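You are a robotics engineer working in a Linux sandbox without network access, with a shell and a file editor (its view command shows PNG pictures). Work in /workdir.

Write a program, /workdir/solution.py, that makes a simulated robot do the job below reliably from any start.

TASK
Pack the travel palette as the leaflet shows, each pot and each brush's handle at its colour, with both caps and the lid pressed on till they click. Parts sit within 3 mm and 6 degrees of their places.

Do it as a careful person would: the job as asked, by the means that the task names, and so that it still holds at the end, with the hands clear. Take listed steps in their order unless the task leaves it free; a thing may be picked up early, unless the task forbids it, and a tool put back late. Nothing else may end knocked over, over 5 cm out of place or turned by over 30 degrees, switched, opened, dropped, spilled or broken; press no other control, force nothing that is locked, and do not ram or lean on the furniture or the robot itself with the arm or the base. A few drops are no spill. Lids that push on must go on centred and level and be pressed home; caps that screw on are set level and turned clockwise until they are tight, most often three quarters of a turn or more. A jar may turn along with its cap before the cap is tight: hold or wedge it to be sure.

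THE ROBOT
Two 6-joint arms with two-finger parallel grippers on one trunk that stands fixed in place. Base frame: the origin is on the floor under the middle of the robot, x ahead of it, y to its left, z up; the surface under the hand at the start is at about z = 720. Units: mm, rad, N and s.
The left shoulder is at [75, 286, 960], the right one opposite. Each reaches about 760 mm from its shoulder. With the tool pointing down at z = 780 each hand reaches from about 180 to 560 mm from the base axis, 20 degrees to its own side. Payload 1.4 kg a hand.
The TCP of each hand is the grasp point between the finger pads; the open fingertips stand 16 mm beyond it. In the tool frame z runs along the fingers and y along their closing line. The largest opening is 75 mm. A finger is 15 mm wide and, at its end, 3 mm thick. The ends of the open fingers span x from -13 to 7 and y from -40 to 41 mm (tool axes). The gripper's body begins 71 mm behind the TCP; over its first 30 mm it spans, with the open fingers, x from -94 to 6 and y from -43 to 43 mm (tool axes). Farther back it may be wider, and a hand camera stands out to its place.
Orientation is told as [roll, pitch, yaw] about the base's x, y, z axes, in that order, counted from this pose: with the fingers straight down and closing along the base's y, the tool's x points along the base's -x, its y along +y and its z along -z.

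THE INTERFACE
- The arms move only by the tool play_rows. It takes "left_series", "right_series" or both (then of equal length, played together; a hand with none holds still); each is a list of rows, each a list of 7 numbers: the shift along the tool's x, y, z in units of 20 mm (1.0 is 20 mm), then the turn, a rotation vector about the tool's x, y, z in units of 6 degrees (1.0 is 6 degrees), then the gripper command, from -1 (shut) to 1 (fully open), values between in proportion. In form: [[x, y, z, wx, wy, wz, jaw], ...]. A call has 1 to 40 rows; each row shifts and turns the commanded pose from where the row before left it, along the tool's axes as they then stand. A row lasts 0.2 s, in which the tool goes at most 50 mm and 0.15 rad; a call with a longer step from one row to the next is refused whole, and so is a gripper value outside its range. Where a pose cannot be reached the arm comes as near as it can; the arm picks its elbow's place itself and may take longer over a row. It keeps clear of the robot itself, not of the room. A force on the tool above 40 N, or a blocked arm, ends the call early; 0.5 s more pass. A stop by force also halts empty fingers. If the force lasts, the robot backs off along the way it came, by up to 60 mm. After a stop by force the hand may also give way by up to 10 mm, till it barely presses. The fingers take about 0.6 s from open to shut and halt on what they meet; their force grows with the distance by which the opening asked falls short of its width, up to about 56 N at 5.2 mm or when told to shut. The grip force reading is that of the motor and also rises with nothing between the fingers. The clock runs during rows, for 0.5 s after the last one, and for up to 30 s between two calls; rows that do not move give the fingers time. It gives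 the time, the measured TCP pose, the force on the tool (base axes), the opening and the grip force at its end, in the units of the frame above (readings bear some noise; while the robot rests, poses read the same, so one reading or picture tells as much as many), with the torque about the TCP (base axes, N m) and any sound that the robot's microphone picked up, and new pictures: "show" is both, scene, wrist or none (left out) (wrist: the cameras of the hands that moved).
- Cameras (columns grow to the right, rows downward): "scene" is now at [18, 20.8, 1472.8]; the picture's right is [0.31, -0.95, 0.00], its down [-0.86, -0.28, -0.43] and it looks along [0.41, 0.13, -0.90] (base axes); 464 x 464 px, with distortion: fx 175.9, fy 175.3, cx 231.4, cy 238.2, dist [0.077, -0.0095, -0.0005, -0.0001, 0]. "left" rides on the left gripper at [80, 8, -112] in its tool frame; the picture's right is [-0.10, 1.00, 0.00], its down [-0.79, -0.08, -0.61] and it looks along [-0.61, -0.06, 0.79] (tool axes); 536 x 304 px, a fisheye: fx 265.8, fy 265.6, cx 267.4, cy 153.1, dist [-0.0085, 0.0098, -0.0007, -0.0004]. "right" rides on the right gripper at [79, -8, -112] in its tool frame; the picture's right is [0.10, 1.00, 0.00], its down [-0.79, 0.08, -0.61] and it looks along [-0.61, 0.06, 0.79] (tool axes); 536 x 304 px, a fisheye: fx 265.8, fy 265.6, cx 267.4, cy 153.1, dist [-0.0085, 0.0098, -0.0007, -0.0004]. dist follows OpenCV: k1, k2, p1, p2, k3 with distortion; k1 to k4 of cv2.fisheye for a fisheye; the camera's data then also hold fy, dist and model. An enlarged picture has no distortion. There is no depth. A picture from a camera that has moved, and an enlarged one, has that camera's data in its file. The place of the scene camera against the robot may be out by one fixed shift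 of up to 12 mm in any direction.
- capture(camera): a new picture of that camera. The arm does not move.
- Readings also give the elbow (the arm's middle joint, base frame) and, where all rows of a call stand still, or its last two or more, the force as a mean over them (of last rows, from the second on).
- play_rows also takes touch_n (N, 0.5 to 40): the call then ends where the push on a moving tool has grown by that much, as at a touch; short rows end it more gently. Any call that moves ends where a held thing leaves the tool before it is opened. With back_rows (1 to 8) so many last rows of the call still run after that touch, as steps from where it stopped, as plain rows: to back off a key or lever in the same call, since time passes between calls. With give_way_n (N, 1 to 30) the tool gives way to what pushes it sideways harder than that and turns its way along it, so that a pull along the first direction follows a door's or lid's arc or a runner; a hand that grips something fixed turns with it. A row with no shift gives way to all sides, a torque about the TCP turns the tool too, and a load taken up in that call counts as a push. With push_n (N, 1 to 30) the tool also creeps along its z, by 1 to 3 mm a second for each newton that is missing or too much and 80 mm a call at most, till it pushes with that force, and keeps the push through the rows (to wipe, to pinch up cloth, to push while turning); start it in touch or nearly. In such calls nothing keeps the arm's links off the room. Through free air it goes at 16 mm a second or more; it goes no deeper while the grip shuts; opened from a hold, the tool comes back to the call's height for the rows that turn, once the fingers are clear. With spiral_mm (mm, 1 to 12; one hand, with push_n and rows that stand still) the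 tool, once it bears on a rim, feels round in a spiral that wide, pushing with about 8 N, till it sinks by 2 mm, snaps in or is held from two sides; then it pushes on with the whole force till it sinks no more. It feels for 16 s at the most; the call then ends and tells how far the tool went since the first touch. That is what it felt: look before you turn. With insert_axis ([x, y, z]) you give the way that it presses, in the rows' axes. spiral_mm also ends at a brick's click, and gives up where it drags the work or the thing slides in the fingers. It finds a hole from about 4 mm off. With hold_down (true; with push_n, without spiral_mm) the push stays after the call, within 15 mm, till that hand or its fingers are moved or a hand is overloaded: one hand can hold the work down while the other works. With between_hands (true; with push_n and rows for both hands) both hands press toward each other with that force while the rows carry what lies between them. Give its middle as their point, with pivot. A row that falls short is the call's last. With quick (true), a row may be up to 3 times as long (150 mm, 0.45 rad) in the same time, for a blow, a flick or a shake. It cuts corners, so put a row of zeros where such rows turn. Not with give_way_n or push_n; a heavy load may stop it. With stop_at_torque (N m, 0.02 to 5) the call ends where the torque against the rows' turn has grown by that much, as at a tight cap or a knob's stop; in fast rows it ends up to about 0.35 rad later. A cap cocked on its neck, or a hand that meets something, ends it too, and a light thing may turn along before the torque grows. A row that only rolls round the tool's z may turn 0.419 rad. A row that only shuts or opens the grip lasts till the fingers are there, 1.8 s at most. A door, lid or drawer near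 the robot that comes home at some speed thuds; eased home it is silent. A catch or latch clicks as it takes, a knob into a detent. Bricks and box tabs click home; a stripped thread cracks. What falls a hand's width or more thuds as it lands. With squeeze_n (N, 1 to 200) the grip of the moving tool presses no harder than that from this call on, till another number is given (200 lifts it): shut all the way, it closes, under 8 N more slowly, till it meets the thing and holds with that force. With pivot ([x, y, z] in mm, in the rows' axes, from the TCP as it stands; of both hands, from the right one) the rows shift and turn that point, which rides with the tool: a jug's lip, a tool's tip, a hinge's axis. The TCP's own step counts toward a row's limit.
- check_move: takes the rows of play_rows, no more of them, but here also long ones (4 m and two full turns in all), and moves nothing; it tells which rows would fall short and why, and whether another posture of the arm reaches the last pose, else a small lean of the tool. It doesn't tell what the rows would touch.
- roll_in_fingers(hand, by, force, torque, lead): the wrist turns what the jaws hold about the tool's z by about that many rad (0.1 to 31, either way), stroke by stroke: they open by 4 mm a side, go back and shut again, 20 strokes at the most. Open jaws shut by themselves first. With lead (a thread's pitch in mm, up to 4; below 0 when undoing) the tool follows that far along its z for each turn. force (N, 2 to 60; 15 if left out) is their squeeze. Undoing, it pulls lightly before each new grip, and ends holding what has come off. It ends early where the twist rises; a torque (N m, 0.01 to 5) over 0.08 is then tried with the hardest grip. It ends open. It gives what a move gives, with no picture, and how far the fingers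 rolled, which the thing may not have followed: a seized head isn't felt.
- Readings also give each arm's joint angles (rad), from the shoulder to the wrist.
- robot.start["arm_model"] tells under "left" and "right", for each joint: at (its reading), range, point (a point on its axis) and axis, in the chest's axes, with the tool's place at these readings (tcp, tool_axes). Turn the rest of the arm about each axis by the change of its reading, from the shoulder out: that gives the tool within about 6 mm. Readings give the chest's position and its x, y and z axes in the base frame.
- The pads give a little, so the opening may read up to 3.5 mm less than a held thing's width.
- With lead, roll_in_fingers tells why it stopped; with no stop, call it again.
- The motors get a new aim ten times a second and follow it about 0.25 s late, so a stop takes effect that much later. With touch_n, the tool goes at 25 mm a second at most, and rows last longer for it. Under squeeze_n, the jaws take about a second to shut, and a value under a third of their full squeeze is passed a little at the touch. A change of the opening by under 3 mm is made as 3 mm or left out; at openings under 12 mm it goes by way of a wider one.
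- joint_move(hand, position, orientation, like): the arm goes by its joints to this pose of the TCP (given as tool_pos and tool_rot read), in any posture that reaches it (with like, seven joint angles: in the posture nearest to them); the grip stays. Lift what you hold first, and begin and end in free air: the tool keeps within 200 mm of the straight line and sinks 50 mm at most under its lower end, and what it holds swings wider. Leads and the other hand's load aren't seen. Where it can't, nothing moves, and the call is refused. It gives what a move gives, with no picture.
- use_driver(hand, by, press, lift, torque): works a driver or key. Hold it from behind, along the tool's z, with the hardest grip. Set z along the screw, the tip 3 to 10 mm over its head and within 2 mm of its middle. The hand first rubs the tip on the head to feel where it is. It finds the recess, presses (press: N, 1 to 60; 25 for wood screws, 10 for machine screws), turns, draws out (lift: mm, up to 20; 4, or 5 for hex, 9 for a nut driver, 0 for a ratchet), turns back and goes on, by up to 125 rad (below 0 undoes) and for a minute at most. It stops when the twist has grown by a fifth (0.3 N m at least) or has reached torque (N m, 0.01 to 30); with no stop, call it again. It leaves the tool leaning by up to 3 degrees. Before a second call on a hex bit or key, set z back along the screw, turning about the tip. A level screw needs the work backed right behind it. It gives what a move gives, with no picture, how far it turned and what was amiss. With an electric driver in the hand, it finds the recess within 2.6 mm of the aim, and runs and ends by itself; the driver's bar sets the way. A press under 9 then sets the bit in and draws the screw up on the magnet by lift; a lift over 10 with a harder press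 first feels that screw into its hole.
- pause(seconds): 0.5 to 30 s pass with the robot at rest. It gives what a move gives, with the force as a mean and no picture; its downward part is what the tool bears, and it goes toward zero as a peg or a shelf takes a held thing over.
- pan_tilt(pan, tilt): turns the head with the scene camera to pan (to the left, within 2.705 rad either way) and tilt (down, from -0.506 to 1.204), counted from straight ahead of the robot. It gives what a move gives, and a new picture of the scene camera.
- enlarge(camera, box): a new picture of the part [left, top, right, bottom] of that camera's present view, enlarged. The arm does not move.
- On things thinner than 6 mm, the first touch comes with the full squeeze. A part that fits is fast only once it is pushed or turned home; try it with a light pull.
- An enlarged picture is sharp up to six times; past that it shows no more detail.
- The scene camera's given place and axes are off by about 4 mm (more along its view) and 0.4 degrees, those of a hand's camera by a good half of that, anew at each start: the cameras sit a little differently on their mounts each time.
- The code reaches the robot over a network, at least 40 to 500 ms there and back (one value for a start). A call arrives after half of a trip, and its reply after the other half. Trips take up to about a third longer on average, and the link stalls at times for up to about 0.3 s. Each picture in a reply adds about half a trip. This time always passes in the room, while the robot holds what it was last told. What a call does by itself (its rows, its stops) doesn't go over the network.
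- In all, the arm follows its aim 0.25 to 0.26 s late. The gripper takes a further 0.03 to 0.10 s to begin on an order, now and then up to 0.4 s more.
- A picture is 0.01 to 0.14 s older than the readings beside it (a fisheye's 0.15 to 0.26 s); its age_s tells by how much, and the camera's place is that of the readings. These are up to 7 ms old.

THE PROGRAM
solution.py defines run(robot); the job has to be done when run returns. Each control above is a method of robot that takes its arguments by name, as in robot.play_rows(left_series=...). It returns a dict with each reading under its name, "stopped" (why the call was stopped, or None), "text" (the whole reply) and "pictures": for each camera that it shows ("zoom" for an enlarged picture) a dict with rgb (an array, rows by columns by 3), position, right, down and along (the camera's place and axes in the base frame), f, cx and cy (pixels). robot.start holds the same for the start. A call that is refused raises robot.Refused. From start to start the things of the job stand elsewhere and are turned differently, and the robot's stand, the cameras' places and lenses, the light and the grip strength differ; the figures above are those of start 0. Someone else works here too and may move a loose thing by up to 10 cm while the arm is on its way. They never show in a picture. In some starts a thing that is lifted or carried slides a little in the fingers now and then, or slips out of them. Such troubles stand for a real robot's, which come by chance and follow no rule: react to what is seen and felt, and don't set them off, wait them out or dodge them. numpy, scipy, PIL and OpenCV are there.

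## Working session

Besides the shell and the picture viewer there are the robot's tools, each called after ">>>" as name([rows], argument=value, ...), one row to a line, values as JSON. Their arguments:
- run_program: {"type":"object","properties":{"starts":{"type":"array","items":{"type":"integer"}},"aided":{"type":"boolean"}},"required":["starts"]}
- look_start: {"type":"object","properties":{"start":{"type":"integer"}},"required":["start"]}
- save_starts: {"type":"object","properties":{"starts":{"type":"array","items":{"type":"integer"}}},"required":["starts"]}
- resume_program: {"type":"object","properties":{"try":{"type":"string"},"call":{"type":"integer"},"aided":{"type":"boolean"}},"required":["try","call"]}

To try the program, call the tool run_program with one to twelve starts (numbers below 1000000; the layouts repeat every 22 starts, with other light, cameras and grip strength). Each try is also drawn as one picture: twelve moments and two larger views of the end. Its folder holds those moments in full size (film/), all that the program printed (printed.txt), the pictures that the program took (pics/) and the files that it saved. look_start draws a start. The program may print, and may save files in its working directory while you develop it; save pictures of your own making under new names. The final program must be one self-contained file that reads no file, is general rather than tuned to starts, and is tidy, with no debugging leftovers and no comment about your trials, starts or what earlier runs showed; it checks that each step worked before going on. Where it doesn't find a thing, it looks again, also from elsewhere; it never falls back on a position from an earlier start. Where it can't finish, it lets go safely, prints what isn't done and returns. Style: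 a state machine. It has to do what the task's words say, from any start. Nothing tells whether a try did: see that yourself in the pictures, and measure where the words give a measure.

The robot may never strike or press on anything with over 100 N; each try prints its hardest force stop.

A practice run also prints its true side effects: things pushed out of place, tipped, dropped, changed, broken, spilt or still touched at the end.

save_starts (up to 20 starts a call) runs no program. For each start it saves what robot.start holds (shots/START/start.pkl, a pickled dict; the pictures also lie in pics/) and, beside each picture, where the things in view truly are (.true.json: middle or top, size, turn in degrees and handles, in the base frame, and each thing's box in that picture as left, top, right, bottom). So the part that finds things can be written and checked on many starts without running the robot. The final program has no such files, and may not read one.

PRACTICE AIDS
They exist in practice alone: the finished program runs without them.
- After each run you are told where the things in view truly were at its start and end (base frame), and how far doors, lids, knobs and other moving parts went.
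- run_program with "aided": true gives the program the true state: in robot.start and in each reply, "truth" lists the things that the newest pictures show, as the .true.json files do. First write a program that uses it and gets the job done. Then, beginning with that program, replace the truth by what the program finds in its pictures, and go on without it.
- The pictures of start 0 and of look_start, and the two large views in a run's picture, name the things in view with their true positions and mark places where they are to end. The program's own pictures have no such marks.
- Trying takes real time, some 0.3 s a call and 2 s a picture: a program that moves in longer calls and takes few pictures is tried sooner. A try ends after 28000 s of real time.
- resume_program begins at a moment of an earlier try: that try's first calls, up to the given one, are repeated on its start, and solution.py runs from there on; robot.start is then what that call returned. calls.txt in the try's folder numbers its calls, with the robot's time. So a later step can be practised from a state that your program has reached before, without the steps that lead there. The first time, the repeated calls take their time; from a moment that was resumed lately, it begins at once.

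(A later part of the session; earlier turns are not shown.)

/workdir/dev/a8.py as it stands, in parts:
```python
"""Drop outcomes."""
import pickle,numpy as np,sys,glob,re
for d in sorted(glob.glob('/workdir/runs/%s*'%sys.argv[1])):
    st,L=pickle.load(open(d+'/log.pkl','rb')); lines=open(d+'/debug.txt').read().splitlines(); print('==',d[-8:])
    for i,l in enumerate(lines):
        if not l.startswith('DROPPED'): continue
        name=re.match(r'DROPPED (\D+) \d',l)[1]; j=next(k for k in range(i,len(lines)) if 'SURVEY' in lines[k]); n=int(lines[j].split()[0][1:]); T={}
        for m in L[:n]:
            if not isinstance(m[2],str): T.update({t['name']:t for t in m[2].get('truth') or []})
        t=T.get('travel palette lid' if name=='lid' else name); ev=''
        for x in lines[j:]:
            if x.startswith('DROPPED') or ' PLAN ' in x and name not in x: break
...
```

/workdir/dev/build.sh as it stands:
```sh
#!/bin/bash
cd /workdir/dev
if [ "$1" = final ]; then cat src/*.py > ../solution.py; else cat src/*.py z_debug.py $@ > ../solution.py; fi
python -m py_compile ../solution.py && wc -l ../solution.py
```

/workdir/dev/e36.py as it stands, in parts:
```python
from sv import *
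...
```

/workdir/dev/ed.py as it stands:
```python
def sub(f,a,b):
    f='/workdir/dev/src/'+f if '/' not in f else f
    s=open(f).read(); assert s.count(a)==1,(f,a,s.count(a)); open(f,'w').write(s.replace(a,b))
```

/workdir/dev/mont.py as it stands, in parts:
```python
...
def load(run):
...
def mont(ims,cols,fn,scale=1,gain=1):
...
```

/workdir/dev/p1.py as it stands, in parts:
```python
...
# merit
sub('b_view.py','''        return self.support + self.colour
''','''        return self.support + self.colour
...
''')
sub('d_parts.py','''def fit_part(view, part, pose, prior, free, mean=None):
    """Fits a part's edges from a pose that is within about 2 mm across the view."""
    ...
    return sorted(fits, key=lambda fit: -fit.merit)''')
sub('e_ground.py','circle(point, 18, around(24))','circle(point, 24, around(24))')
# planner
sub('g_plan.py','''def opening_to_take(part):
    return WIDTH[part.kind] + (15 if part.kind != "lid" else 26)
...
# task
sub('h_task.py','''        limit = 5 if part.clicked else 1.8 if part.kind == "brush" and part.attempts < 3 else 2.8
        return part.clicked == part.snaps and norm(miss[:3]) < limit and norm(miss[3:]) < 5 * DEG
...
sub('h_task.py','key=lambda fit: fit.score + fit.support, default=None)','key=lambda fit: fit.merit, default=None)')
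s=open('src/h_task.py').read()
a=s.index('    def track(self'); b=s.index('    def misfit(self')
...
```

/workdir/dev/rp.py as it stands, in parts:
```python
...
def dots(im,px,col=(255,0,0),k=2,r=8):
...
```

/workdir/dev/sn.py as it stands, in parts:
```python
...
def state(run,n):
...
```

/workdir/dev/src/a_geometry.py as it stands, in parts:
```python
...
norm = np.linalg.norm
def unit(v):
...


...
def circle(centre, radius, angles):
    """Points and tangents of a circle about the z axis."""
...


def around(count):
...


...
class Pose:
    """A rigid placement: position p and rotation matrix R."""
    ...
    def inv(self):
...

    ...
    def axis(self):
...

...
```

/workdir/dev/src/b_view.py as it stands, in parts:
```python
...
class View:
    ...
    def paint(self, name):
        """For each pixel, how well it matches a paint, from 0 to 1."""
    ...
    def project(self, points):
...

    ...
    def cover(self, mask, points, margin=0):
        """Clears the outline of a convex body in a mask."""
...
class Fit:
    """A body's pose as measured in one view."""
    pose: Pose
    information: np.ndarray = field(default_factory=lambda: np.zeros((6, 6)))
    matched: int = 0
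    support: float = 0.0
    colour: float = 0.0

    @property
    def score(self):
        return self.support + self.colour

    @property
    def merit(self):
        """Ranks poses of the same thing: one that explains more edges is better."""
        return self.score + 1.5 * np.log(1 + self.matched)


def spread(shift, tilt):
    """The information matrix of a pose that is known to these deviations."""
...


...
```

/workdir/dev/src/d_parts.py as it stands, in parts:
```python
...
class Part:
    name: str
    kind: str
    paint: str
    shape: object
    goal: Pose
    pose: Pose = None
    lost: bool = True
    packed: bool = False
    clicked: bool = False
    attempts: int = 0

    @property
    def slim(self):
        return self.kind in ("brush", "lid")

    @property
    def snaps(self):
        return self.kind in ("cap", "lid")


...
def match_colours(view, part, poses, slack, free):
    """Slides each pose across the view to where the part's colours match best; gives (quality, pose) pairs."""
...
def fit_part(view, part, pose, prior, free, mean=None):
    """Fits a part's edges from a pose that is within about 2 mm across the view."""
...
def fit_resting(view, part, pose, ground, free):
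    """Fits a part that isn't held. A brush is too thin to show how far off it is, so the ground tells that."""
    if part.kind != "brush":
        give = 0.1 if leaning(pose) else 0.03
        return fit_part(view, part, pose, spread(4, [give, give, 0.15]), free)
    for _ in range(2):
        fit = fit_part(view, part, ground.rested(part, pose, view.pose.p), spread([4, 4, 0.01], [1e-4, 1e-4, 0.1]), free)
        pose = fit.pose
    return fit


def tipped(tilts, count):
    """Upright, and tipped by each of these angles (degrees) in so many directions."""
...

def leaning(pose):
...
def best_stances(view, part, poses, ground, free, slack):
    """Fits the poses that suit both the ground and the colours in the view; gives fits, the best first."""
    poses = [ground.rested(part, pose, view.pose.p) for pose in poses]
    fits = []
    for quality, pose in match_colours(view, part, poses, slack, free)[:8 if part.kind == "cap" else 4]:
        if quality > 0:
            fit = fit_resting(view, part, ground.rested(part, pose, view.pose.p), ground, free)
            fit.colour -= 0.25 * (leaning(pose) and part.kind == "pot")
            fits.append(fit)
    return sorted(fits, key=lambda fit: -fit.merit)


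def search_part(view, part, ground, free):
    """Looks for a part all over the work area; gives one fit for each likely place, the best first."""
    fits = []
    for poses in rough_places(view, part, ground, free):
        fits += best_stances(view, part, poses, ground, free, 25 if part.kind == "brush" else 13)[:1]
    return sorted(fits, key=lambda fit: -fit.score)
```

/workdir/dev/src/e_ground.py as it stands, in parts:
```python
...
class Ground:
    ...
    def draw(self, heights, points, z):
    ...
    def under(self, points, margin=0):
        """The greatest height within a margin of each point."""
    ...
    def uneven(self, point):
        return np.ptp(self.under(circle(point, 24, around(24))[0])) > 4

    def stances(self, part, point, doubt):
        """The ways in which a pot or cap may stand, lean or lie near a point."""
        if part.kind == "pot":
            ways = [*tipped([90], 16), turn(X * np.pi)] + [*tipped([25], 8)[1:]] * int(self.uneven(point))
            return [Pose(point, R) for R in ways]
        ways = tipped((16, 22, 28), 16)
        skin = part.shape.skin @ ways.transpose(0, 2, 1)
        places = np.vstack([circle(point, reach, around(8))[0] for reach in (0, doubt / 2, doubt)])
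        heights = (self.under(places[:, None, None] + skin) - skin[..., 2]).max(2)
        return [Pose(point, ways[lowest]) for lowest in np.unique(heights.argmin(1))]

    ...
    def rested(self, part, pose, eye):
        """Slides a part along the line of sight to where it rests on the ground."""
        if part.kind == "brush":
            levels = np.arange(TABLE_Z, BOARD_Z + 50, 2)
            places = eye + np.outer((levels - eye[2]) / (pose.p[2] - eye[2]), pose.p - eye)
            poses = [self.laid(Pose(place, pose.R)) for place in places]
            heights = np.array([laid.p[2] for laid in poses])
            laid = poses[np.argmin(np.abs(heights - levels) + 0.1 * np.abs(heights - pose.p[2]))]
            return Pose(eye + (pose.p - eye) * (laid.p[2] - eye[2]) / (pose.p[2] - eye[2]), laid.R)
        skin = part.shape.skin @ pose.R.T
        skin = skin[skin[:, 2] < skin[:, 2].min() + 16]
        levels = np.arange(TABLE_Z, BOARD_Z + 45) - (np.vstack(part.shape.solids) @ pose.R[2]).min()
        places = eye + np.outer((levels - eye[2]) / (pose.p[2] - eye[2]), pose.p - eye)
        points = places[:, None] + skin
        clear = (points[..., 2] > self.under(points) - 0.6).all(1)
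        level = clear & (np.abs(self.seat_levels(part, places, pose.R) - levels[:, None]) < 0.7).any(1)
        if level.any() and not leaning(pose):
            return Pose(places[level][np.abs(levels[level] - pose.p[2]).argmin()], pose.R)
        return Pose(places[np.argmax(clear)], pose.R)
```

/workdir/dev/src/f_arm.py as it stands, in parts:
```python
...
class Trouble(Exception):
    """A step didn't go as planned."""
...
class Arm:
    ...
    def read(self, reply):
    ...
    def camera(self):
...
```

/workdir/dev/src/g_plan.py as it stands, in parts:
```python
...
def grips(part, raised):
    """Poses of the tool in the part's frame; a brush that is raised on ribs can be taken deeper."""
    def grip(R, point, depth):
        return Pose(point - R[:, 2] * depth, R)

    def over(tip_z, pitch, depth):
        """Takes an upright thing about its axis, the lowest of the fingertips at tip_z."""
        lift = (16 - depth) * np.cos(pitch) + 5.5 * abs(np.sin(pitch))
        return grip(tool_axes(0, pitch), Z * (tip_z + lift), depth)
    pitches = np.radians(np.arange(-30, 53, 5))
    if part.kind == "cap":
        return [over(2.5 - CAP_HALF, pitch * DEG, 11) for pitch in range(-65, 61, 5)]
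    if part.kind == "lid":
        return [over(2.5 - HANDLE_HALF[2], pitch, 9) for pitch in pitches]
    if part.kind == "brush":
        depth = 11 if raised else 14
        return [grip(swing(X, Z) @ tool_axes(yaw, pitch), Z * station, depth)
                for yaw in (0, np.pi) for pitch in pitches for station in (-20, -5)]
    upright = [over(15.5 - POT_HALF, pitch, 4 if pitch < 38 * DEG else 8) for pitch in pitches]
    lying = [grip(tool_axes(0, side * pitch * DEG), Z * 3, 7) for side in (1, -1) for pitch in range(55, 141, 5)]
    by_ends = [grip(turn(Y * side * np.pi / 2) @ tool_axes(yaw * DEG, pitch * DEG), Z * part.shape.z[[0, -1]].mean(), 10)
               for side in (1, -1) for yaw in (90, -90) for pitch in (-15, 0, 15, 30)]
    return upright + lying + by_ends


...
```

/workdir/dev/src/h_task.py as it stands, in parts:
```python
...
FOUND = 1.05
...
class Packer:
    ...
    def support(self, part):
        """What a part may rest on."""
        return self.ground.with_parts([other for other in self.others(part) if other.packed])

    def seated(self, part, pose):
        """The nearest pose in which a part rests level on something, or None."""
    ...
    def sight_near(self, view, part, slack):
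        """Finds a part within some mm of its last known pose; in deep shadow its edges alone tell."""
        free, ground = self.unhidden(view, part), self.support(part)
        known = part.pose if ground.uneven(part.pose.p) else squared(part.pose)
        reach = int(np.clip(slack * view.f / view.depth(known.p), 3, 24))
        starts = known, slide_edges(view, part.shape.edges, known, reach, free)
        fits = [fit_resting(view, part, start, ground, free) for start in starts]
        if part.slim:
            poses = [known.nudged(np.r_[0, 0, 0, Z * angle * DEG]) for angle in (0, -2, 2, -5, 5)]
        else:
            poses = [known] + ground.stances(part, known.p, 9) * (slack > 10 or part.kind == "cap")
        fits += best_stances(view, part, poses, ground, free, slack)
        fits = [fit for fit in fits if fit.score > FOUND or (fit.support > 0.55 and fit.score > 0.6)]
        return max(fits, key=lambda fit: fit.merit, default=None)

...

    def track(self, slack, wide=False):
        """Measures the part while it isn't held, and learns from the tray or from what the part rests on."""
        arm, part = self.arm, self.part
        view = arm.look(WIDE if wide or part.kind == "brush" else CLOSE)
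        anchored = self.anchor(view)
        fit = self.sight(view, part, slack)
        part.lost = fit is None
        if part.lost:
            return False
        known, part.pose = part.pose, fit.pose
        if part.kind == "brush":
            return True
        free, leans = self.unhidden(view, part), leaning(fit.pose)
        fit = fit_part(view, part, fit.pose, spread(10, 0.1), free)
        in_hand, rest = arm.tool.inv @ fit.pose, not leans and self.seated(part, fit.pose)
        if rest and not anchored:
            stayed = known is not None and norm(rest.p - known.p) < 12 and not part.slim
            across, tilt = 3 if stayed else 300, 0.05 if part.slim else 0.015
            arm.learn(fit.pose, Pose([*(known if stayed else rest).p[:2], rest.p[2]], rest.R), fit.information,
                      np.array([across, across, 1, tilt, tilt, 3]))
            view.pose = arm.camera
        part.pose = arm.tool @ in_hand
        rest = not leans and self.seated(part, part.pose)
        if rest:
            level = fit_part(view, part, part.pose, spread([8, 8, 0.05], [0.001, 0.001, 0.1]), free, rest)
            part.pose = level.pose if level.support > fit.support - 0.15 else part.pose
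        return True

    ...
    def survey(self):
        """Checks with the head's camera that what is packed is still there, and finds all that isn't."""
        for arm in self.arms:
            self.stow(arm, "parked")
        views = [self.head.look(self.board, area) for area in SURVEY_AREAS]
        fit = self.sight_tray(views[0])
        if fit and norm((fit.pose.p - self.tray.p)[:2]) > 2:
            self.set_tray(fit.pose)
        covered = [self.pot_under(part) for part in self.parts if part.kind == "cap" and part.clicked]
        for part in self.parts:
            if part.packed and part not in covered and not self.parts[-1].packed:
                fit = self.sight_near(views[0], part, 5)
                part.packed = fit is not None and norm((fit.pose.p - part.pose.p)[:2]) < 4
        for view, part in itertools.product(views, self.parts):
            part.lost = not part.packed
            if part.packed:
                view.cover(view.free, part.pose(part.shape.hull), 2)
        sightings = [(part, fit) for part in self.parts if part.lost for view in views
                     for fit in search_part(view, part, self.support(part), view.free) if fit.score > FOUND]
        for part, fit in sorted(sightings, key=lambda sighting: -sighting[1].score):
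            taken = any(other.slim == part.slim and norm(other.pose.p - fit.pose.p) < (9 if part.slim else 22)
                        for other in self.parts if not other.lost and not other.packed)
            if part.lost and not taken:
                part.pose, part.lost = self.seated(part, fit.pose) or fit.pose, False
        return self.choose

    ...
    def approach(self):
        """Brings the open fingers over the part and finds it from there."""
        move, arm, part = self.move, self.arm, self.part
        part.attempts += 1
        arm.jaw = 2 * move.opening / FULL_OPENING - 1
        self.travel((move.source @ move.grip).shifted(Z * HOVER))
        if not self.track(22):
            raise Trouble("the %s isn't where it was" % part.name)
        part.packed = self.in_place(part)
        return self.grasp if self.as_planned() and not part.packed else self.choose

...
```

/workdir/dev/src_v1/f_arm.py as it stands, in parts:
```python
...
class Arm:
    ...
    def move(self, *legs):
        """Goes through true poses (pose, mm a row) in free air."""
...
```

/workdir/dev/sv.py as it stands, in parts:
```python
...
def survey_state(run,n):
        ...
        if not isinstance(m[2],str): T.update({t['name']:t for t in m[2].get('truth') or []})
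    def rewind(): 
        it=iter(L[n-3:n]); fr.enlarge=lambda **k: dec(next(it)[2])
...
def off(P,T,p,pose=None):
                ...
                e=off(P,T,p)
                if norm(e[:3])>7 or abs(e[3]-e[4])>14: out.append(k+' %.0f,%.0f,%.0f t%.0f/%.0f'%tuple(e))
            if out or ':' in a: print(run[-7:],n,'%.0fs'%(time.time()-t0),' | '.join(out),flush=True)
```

```bash
cd /workdir/dev && export OMP_NUM_THREADS=1 && python - <<'E'
from ed import sub
sub('e_ground.py','''[*tipped([25], 8)[1:]] * int(self.uneven(point))''','''[*tipped((22, 45, 68, 115), 12)[1:]] * int(self.uneven(point))''')
sub('e_ground.py','''        skin = skin[skin[:, 2] < skin[:, 2].min() + 16]
''','''        skin = skin[skin[:, 2] < skin[:, 2].min() + 16] * (1 if part.slim or leaning(pose) else [0.8, 0.8, 1])
''')
sub('e_ground.py','''        return np.ptp(self.under(circle(point, 24, around(24))[0])) > 4''','''        return np.ptp(self.under(circle(point, 24, around(48))[0])) > 4''')
sub('d_parts.py','''        return fit_part(view, part, pose, spread(4, [give, give, 0.15]), free)
''','''        fit = fit_part(view, part, pose, spread(4, [give, give, 0.15]), free)
        fit.colour -= 0.2 * (part.kind == "pot" and (leaning(fit.pose) or fit.pose.axis[2] < -0.5))
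        return fit
''')
sub('d_parts.py','''    fits = []
    for quality, pose in match_colours(view, part, poses, slack, free)[:8 if part.kind == "cap" else 4]:
        if quality > 0:
            fit = fit_resting(view, part, ground.rested(part, pose, view.pose.p), ground, free)
            fit.colour -= 0.25 * (leaning(pose) and part.kind == "pot")
            fits.append(fit)
''','''    matches = match_colours(view, part, poses, slack, free)[:4 if part.slim else 7]
    fits = [fit_resting(view, part, ground.rested(part, pose, view.pose.p), ground, free)
            for quality, pose in matches if quality > 0]
''')
sub('d_parts.py','''    attempts: int = 0
''','''    attempts: int = 0
    missed_at: list = field(default_factory=list)
''')
sub('g_plan.py','for pitch in (-15, 0, 15, 30)]','for pitch in (-15, 0, 15, 25, 33, 40, 47)]')
sub('h_task.py','''if other.packed])

    def seated''','''if other.packed or other.kind == "brush"])

    def seated''')
s=open('src/h_task.py').read()
a=s.index('        covered = [self.pot_under'); b=s.index('            taken = any(')
s=s[:a]+'''        loose = [part for part in self.parts if not part.packed]
        gone = [part for part in self.parts if part.packed and not self.still_there(views[0], part)]
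        for view, part in itertools.product(views, self.parts):
            part.lost = part in loose + gone
            part.packed = not part.lost
            if part.packed:
                view.cover(view.free, part.pose(part.shape.hull), 2)
        sightings = [(part, fit) for part in loose for view in views
                     for fit in search_part(view, part, self.support(part), view.free) if fit.score > FOUND]
        for part, fit in sorted(sightings, key=lambda sighting: -sighting[1].score):
'''+s[b:]
s=s.replace('''    def track(self, slack, wide=False):''','''    def still_there(self, view, part):
        """Whether a view shows a packed part at its place; what is under a cap or the lid can't have left."""
        if any(other.clicked and (other.kind == "lid" or (part.kind, part.paint) == ("pot", other.paint)) for other in self.parts):
            return True
        fit = self.sight_near(view, part, 5)
        return fit is not None and norm(np.cross(fit.pose.p - part.pose.p, unit(part.pose.p - view.pose.p))) < 4

    def track(self, slack, wide=False):''')
s=s.replace('''        if not self.track(22):
            raise Trouble("the %s isn't where it was" % part.name)''','''        if not self.track(22):
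            part.missed_at.append(part.pose.p)
            raise Trouble("the %s isn't where it was" % part.name)''')
open('src/h_task.py','w').write(s)
sub('d_parts.py','''25 if part.kind == "brush" else 13)[:1]
''','''25 if part.kind == "brush" else 13)[:1]
    for fit in fits:
        fit.colour -= 0.25 * sum(norm(fit.pose.p - point) < 15 for point in part.missed_at)
''')
E
python e36.py 3:436:5 8:175:2 9:39:0 12:277:3 12:39:7
python sv.py 019_start17 019_start0 019_start9 > o1.txt 2>&1 & python sv.py 019_start3 019_start8 019_start12 018_start{4,6,7,10,13,20} > o2.txt 2>&1; wait; cat o1.txt o2.txt
```

```text
3:436:5 1.4s 2,-0,-1 t0/0 s0.86 c0.56 m96 | -183,294,-24 t90/0 s0.47 c0.09 m28 | -47,-126,10 t115/0 s0.40 c0.13 m76
8:175:2 3.0s 6,1,-7 t42/44 s0.73 c0.45 m113 | -68,178,12 t123/44 s0.53 c0.29 m83 | -95,171,17 t116/44 s0.45 c0.30 m87
9:39:0 0.6s 4,-8,3 t91/62 s0.54 c0.28 m85 | -55,-10,9 t119/62 s0.39 c0.17 m78
12:277:3 1.2s 0,-1,1 t45/46 s0.72 c0.46 m89 | 0,-1,1 t45/46 s0.68 c0.49 m130 | -99,-17,5 t91/46 s0.43 c0.31 m74
12:39:7 5.2s 1,-1,1 t0/0 s0.84 c0.92 m97 | 320,210,-7 t90/0 s0.76 c0.72 m38 | -70,3,4 t1/0 s0.69 c0.68 m83
Traceback (most recent call last):
  File "/workdir/dev/sv.py", line 32, in <module>
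    e=off(P,T,p)
  File "/workdir/dev/sv.py", line 19, in off
    t=T.get('travel palette lid' if p.kind=='lid' else p.name); c=T['palette tray']; pose=pose or p.pose
                                                                  ~^^^^^^^^^^^^^^^^
KeyError: 'palette tray'
_start3 38 15s orangebrush 12,-1,0 t90/90
_start3 149 14s orangebrush 12,-1,0 t90/90
_start3 230 12s orangebrush 12,-0,0 t90/90
_start3 310 9s orangebrush 12,-1,0 t90/90
_start3 387 10s orangebrush 12,-1,0 t90/90
_start3 436 7s orangebrush 12,-1,-0 t90/90
_start8 41 12s orangepot -0,-0,5 t21/0
_start8 175 12s blackpot 6,1,-7 t42/44
_start8 186 11s blackpot 6,-0,-7 t44/44
_start8 197 15s blackpot 6,0,-7 t43/44 | orangepot -0,-0,5 t21/0
_start8 208 15s blackpot 6,-0,-7 t44/44 | orangepot -0,-0,5 t21/0
_start8 219 12s blackpot -7,7,17 t23/44
start12 9 14s yellowpot 0,-1,5 t19/0
start12 39 13s yellowpot 0,-1,5 t19/0
start12 93 12s yellowpot 0,-1,5 t19/0
```

```bash
cd /workdir/dev && export OMP_NUM_THREADS=1 && python - <<'E'
from ed import sub
sub('b_view.py','''    colour: float = 0.0
''','''    colour: float = 0.0
    rare: bool = False
''')
sub('b_view.py','''        return self.support + self.colour
''','''        return self.support + self.colour - 0.15 * self.rare
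''')
sub('b_view.py','''one that explains more edges is better."""
        return self.score + 1.5 * np.log(1 + self.matched)
''','''one that explains more edges is better, a rare stance is worse."""
        return self.score + 1.5 * np.log(1 + self.matched) - 0.35 * self.rare
''')
sub('d_parts.py','''        fit.colour -= 0.2 * (part.kind == "pot" and (leaning(fit.pose) or fit.pose.axis[2] < -0.5))
''','''        fit.rare = part.kind == "pot" and (leaning(fit.pose) or fit.pose.axis[2] < -0.5)
''')
s=open('sv.py').read()
s=s.replace("    def rewind(): ","    if 'palette tray' not in T: T['palette tray']=dict(centre=[*(np.round((P.board.p[:2]-[15,30])/50)*50+[15,30]),742],yaw=-90)\n    def rewind(): ").replace("if norm(e[:3])>7 or","if norm(e[:3])>(14 if p.slim else 7) or")
open('sv.py','w').write(s)
E
python sv.py 019_start17 019_start0 019_start9 018_start{4,6,7,10,13,20} > o1.txt 2>&1 & python sv.py 019_start3 019_start8 019_start12  > o2.txt 2>&1; wait; cat o1.txt o2.txt | cut -c1-140 | head -40
```

```text
start17 774 4s whitecap 148,-135,14 t18/0
start17 784 4s whitecap 149,-137,13 t18/0
start17 795 3s whitecap 148,-138,17 t29/0
start17 804 4s whitecap 148,-137,14 t18/0
start17 865 2s UNPACK whitecap | LOST whitecap
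start17 915 2s UNPACK whitecap | LOST whitecap | UNPACK blackbrush | LOST blackbrush
_start9 39 12s LOST redpot
_start8 175 14s blackpot 6,1,-7 t42/44
_start8 186 16s blackpot 6,-0,-7 t44/44
_start8 197 15s blackpot 6,0,-7 t43/44
_start8 208 15s blackpot 6,-0,-7 t44/44
_start8 219 15s blackpot -7,7,17 t23/44
```

```bash
cd /workdir/dev && export OMP_NUM_THREADS=1 && cat > t16.py <<'E'
"""All track() calls against truth; prints the bad ones.  args: RUN or RUN:n:n"""
from sv import *
for a in sys.argv[1:]:
    run=a.split(':')[0]; st,L,S=load(run); out=[]; N=0; t0=time.time()
    for n in [int(x) for x in a.split(':')[1:]] or S:
        s=S[n]; w=s['where']
        if 'track' not in w: continue
        P,arm,v,s=state(run,n); T=dict(s['truth']); T.setdefault('palette tray',dict(centre=[*(np.round((P.board.p[:2]-[15,30])/50)*50+[15,30]),742],yaw=-90))
        k=[x for x in w if x in('approach','grasp','verify','seek')][0]; b=off(P,T,P.part); N+=1
        if norm(b[:3])>120: continue
        ok=P.track(6 if k=='grasp' else 8 if k=='verify' and P.move.final else 22); e=off(P,T,P.part)
        if not ok or norm(e[:3])>5 or abs(e[3]-e[4])>8 or ':' in a: out.append('%d%s %s:%.0f,%.0f,%.0f t%.0f/%.0f%s'%(n,k[0].upper(),P.part.paint[:3]+P.part.kind[0],*e,'' if ok else ' NONE'))
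    print(run,N,'%.0fs'%(time.time()-t0),' | '.join(out),flush=True)
E
python t16.py 019_start17 019_start0 019_start9 > o1.txt 2>&1 & python t16.py 019_start3 019_start8 019_start12  > o2.txt 2>&1; wait; cat o1.txt o2.txt
```

```text
019_start17 93 22s 127V grep:12,3,2 t1/0 | 336A yelp:6,-1,0 t0/0 | 339G yelp:6,-1,0 t0/0 | 358A yelp:6,1,0 t0/0 | 361G yelp:5,-0,0 t0/0 | 456V orap:-0,5,6 t1/0 | 659A whic:-2,5,-2 t5/21 | 681A whic:-1,2,1 t16/26 | 684G whic:-1,1,1 t13/26
019_start0 2 0s 
019_start9 2 0s 
019_start3 42 13s 
019_start8 19 5s 177A blap:6,10,-11 t0/44 NONE
019_start12 25 7s 183V blap:-3,-7,0 t90/89 | 190G blap:-4,-4,0 t90/89 | 211V blap:4,-13,4 t16/0 NONE | 213A blap:0,-2,11 t176/0 | 216G blap:0,-2,11 t176/0 NONE
```

```bash
cd /workdir/dev && export OMP_NUM_THREADS=1 && cat > e37.py <<'E'
"""Crops: prior (yellow), fit (red), truth (green)."""
from sv import *
ims=[]
for a in sys.argv[1:]:
    run,n=a.split(':'); run=run if '_' in run else '019_start'+run; P,arm,v,s=state(run,int(n)); p=P.part; T=dict(s['truth']); T.setdefault('palette tray',dict(centre=[*(np.round((P.board.p[:2]-[15,30])/50)*50+[15,30]),742],yaw=-90))
    cam=arm.camera; b=p.pose; im=big(v,1,1.3); draw(v,p,b,im,(255,255,0)); c=P.tray.p-off(P,T,p,Pose(P.tray.p))[:3]; dots(im,v.project(c[None]),(0,255,0),1,24)
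    ok=P.track(6 if 'grasp' in s['where'] else 22)
    if ok: draw(v,p,cam@arm.camera.inv@p.pose,im)
    u=v.project((b.p+c)/2); ims.append(lab(cv2.getRectSubPix(im,(300,300),tuple(map(float,u))),a[-12:]))
mont(ims,3 if len(ims)!=4 else 4,'m.png')
E
python e37.py 8:177 12:211 12:213 17:659 17:684 17:127; grep -A12 "#190 track" ../runs/019_start12/debug.txt | cut -c1-130; grep "#185.*PLAN\|#18[34].*PLAN" ../runs/019_start12/debug.txt
```

```text
  #190 track A0 s0.88 c0.27 [-0.8 -0.2 -0. ] z746.4 tilt90
  #194 lower from [0. 0.] to [-0.2 -0.4 -0.2  0.2 -0.2] gap 0.1 F 0.6
  #195 grasp open 33.7 [-1.6  0.  -0.9 -0.2 -0.3  0.1]
  #197 inspect 0 held [-1.4 -0.  -1.7 -0.1 -0.3  0.3] to go [ -1.3  -2.8 -42.   -0.2  -0.4  -0.3] misfit 3.2
  #204 lower from [ 0.9 -0.5] to [ 0.3 -0.7 -0.6  0.4  0.1] gap 5.4 F 2.6
  #211 track A1 s0.61 c0.48 [-3.4 10.7  6.6] z757.3 tilt177
#211 440s PLAN lamp black pot left -93/-37>-90/40 [279.2   4.9 749.2]
  #213 track A1 s0.76 c0.27 [-0.1 -0.   0.8] z758.1 tilt176
  #216 track A0 NONE
Trouble in grasp: the lamp black pot isn't between the fingers
#226 SURVEY tray [419.5 284.3 729. ] lost [] packed 2
#226 482s PLAN lamp black pot left -59/0>0/0 final
  #228 track A0 s0.87 c0.71 [-0.1 -1.1  0. ] z747.3 tilt0
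#184 394s PLAN lamp black pot left -149/34>-96/-39 [279.5  54.9 750.7]
```

View /workdir/pics/m.png

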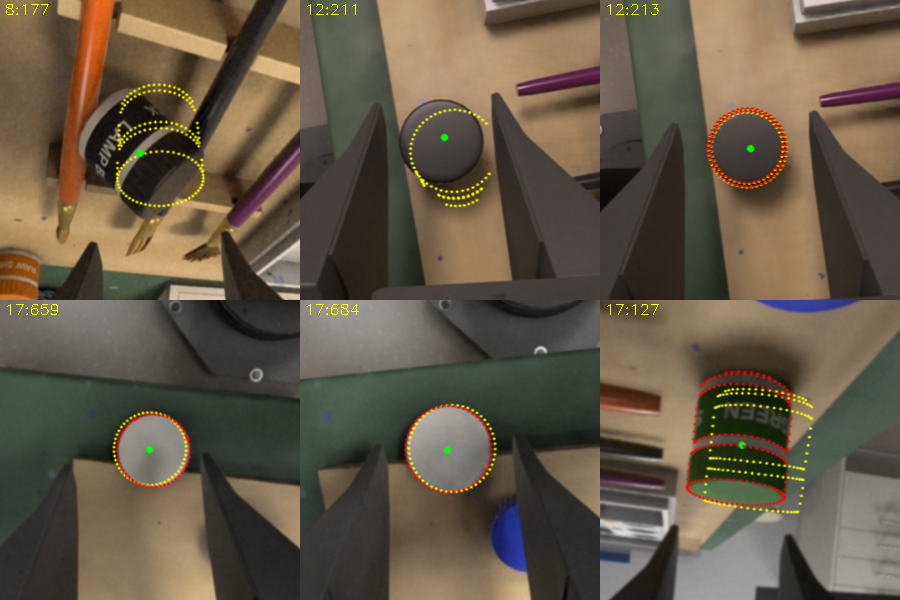

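```bash
cd /workdir/dev && export OMP_NUM_THREADS=1 && python - <<'E'
from ed import sub
sub('h_task.py','''        fits = [fit for fit in fits if fit.score > FOUND or (fit.support > 0.55 and fit.score > 0.6)]
''','''        fits = [fit for fit in fits if fit.score > FOUND or fit.support > (0.55 if fit.score > 0.6 else 0.85)]
''')
E
python t16.py 019_start12:211; ./build.sh; rm -rf src_v2b; cp -r src src_v2b
```

```text
019_start12 1 1s 211V blap:4,-13,4 t16/0 NONE
2026 ../solution.py
```

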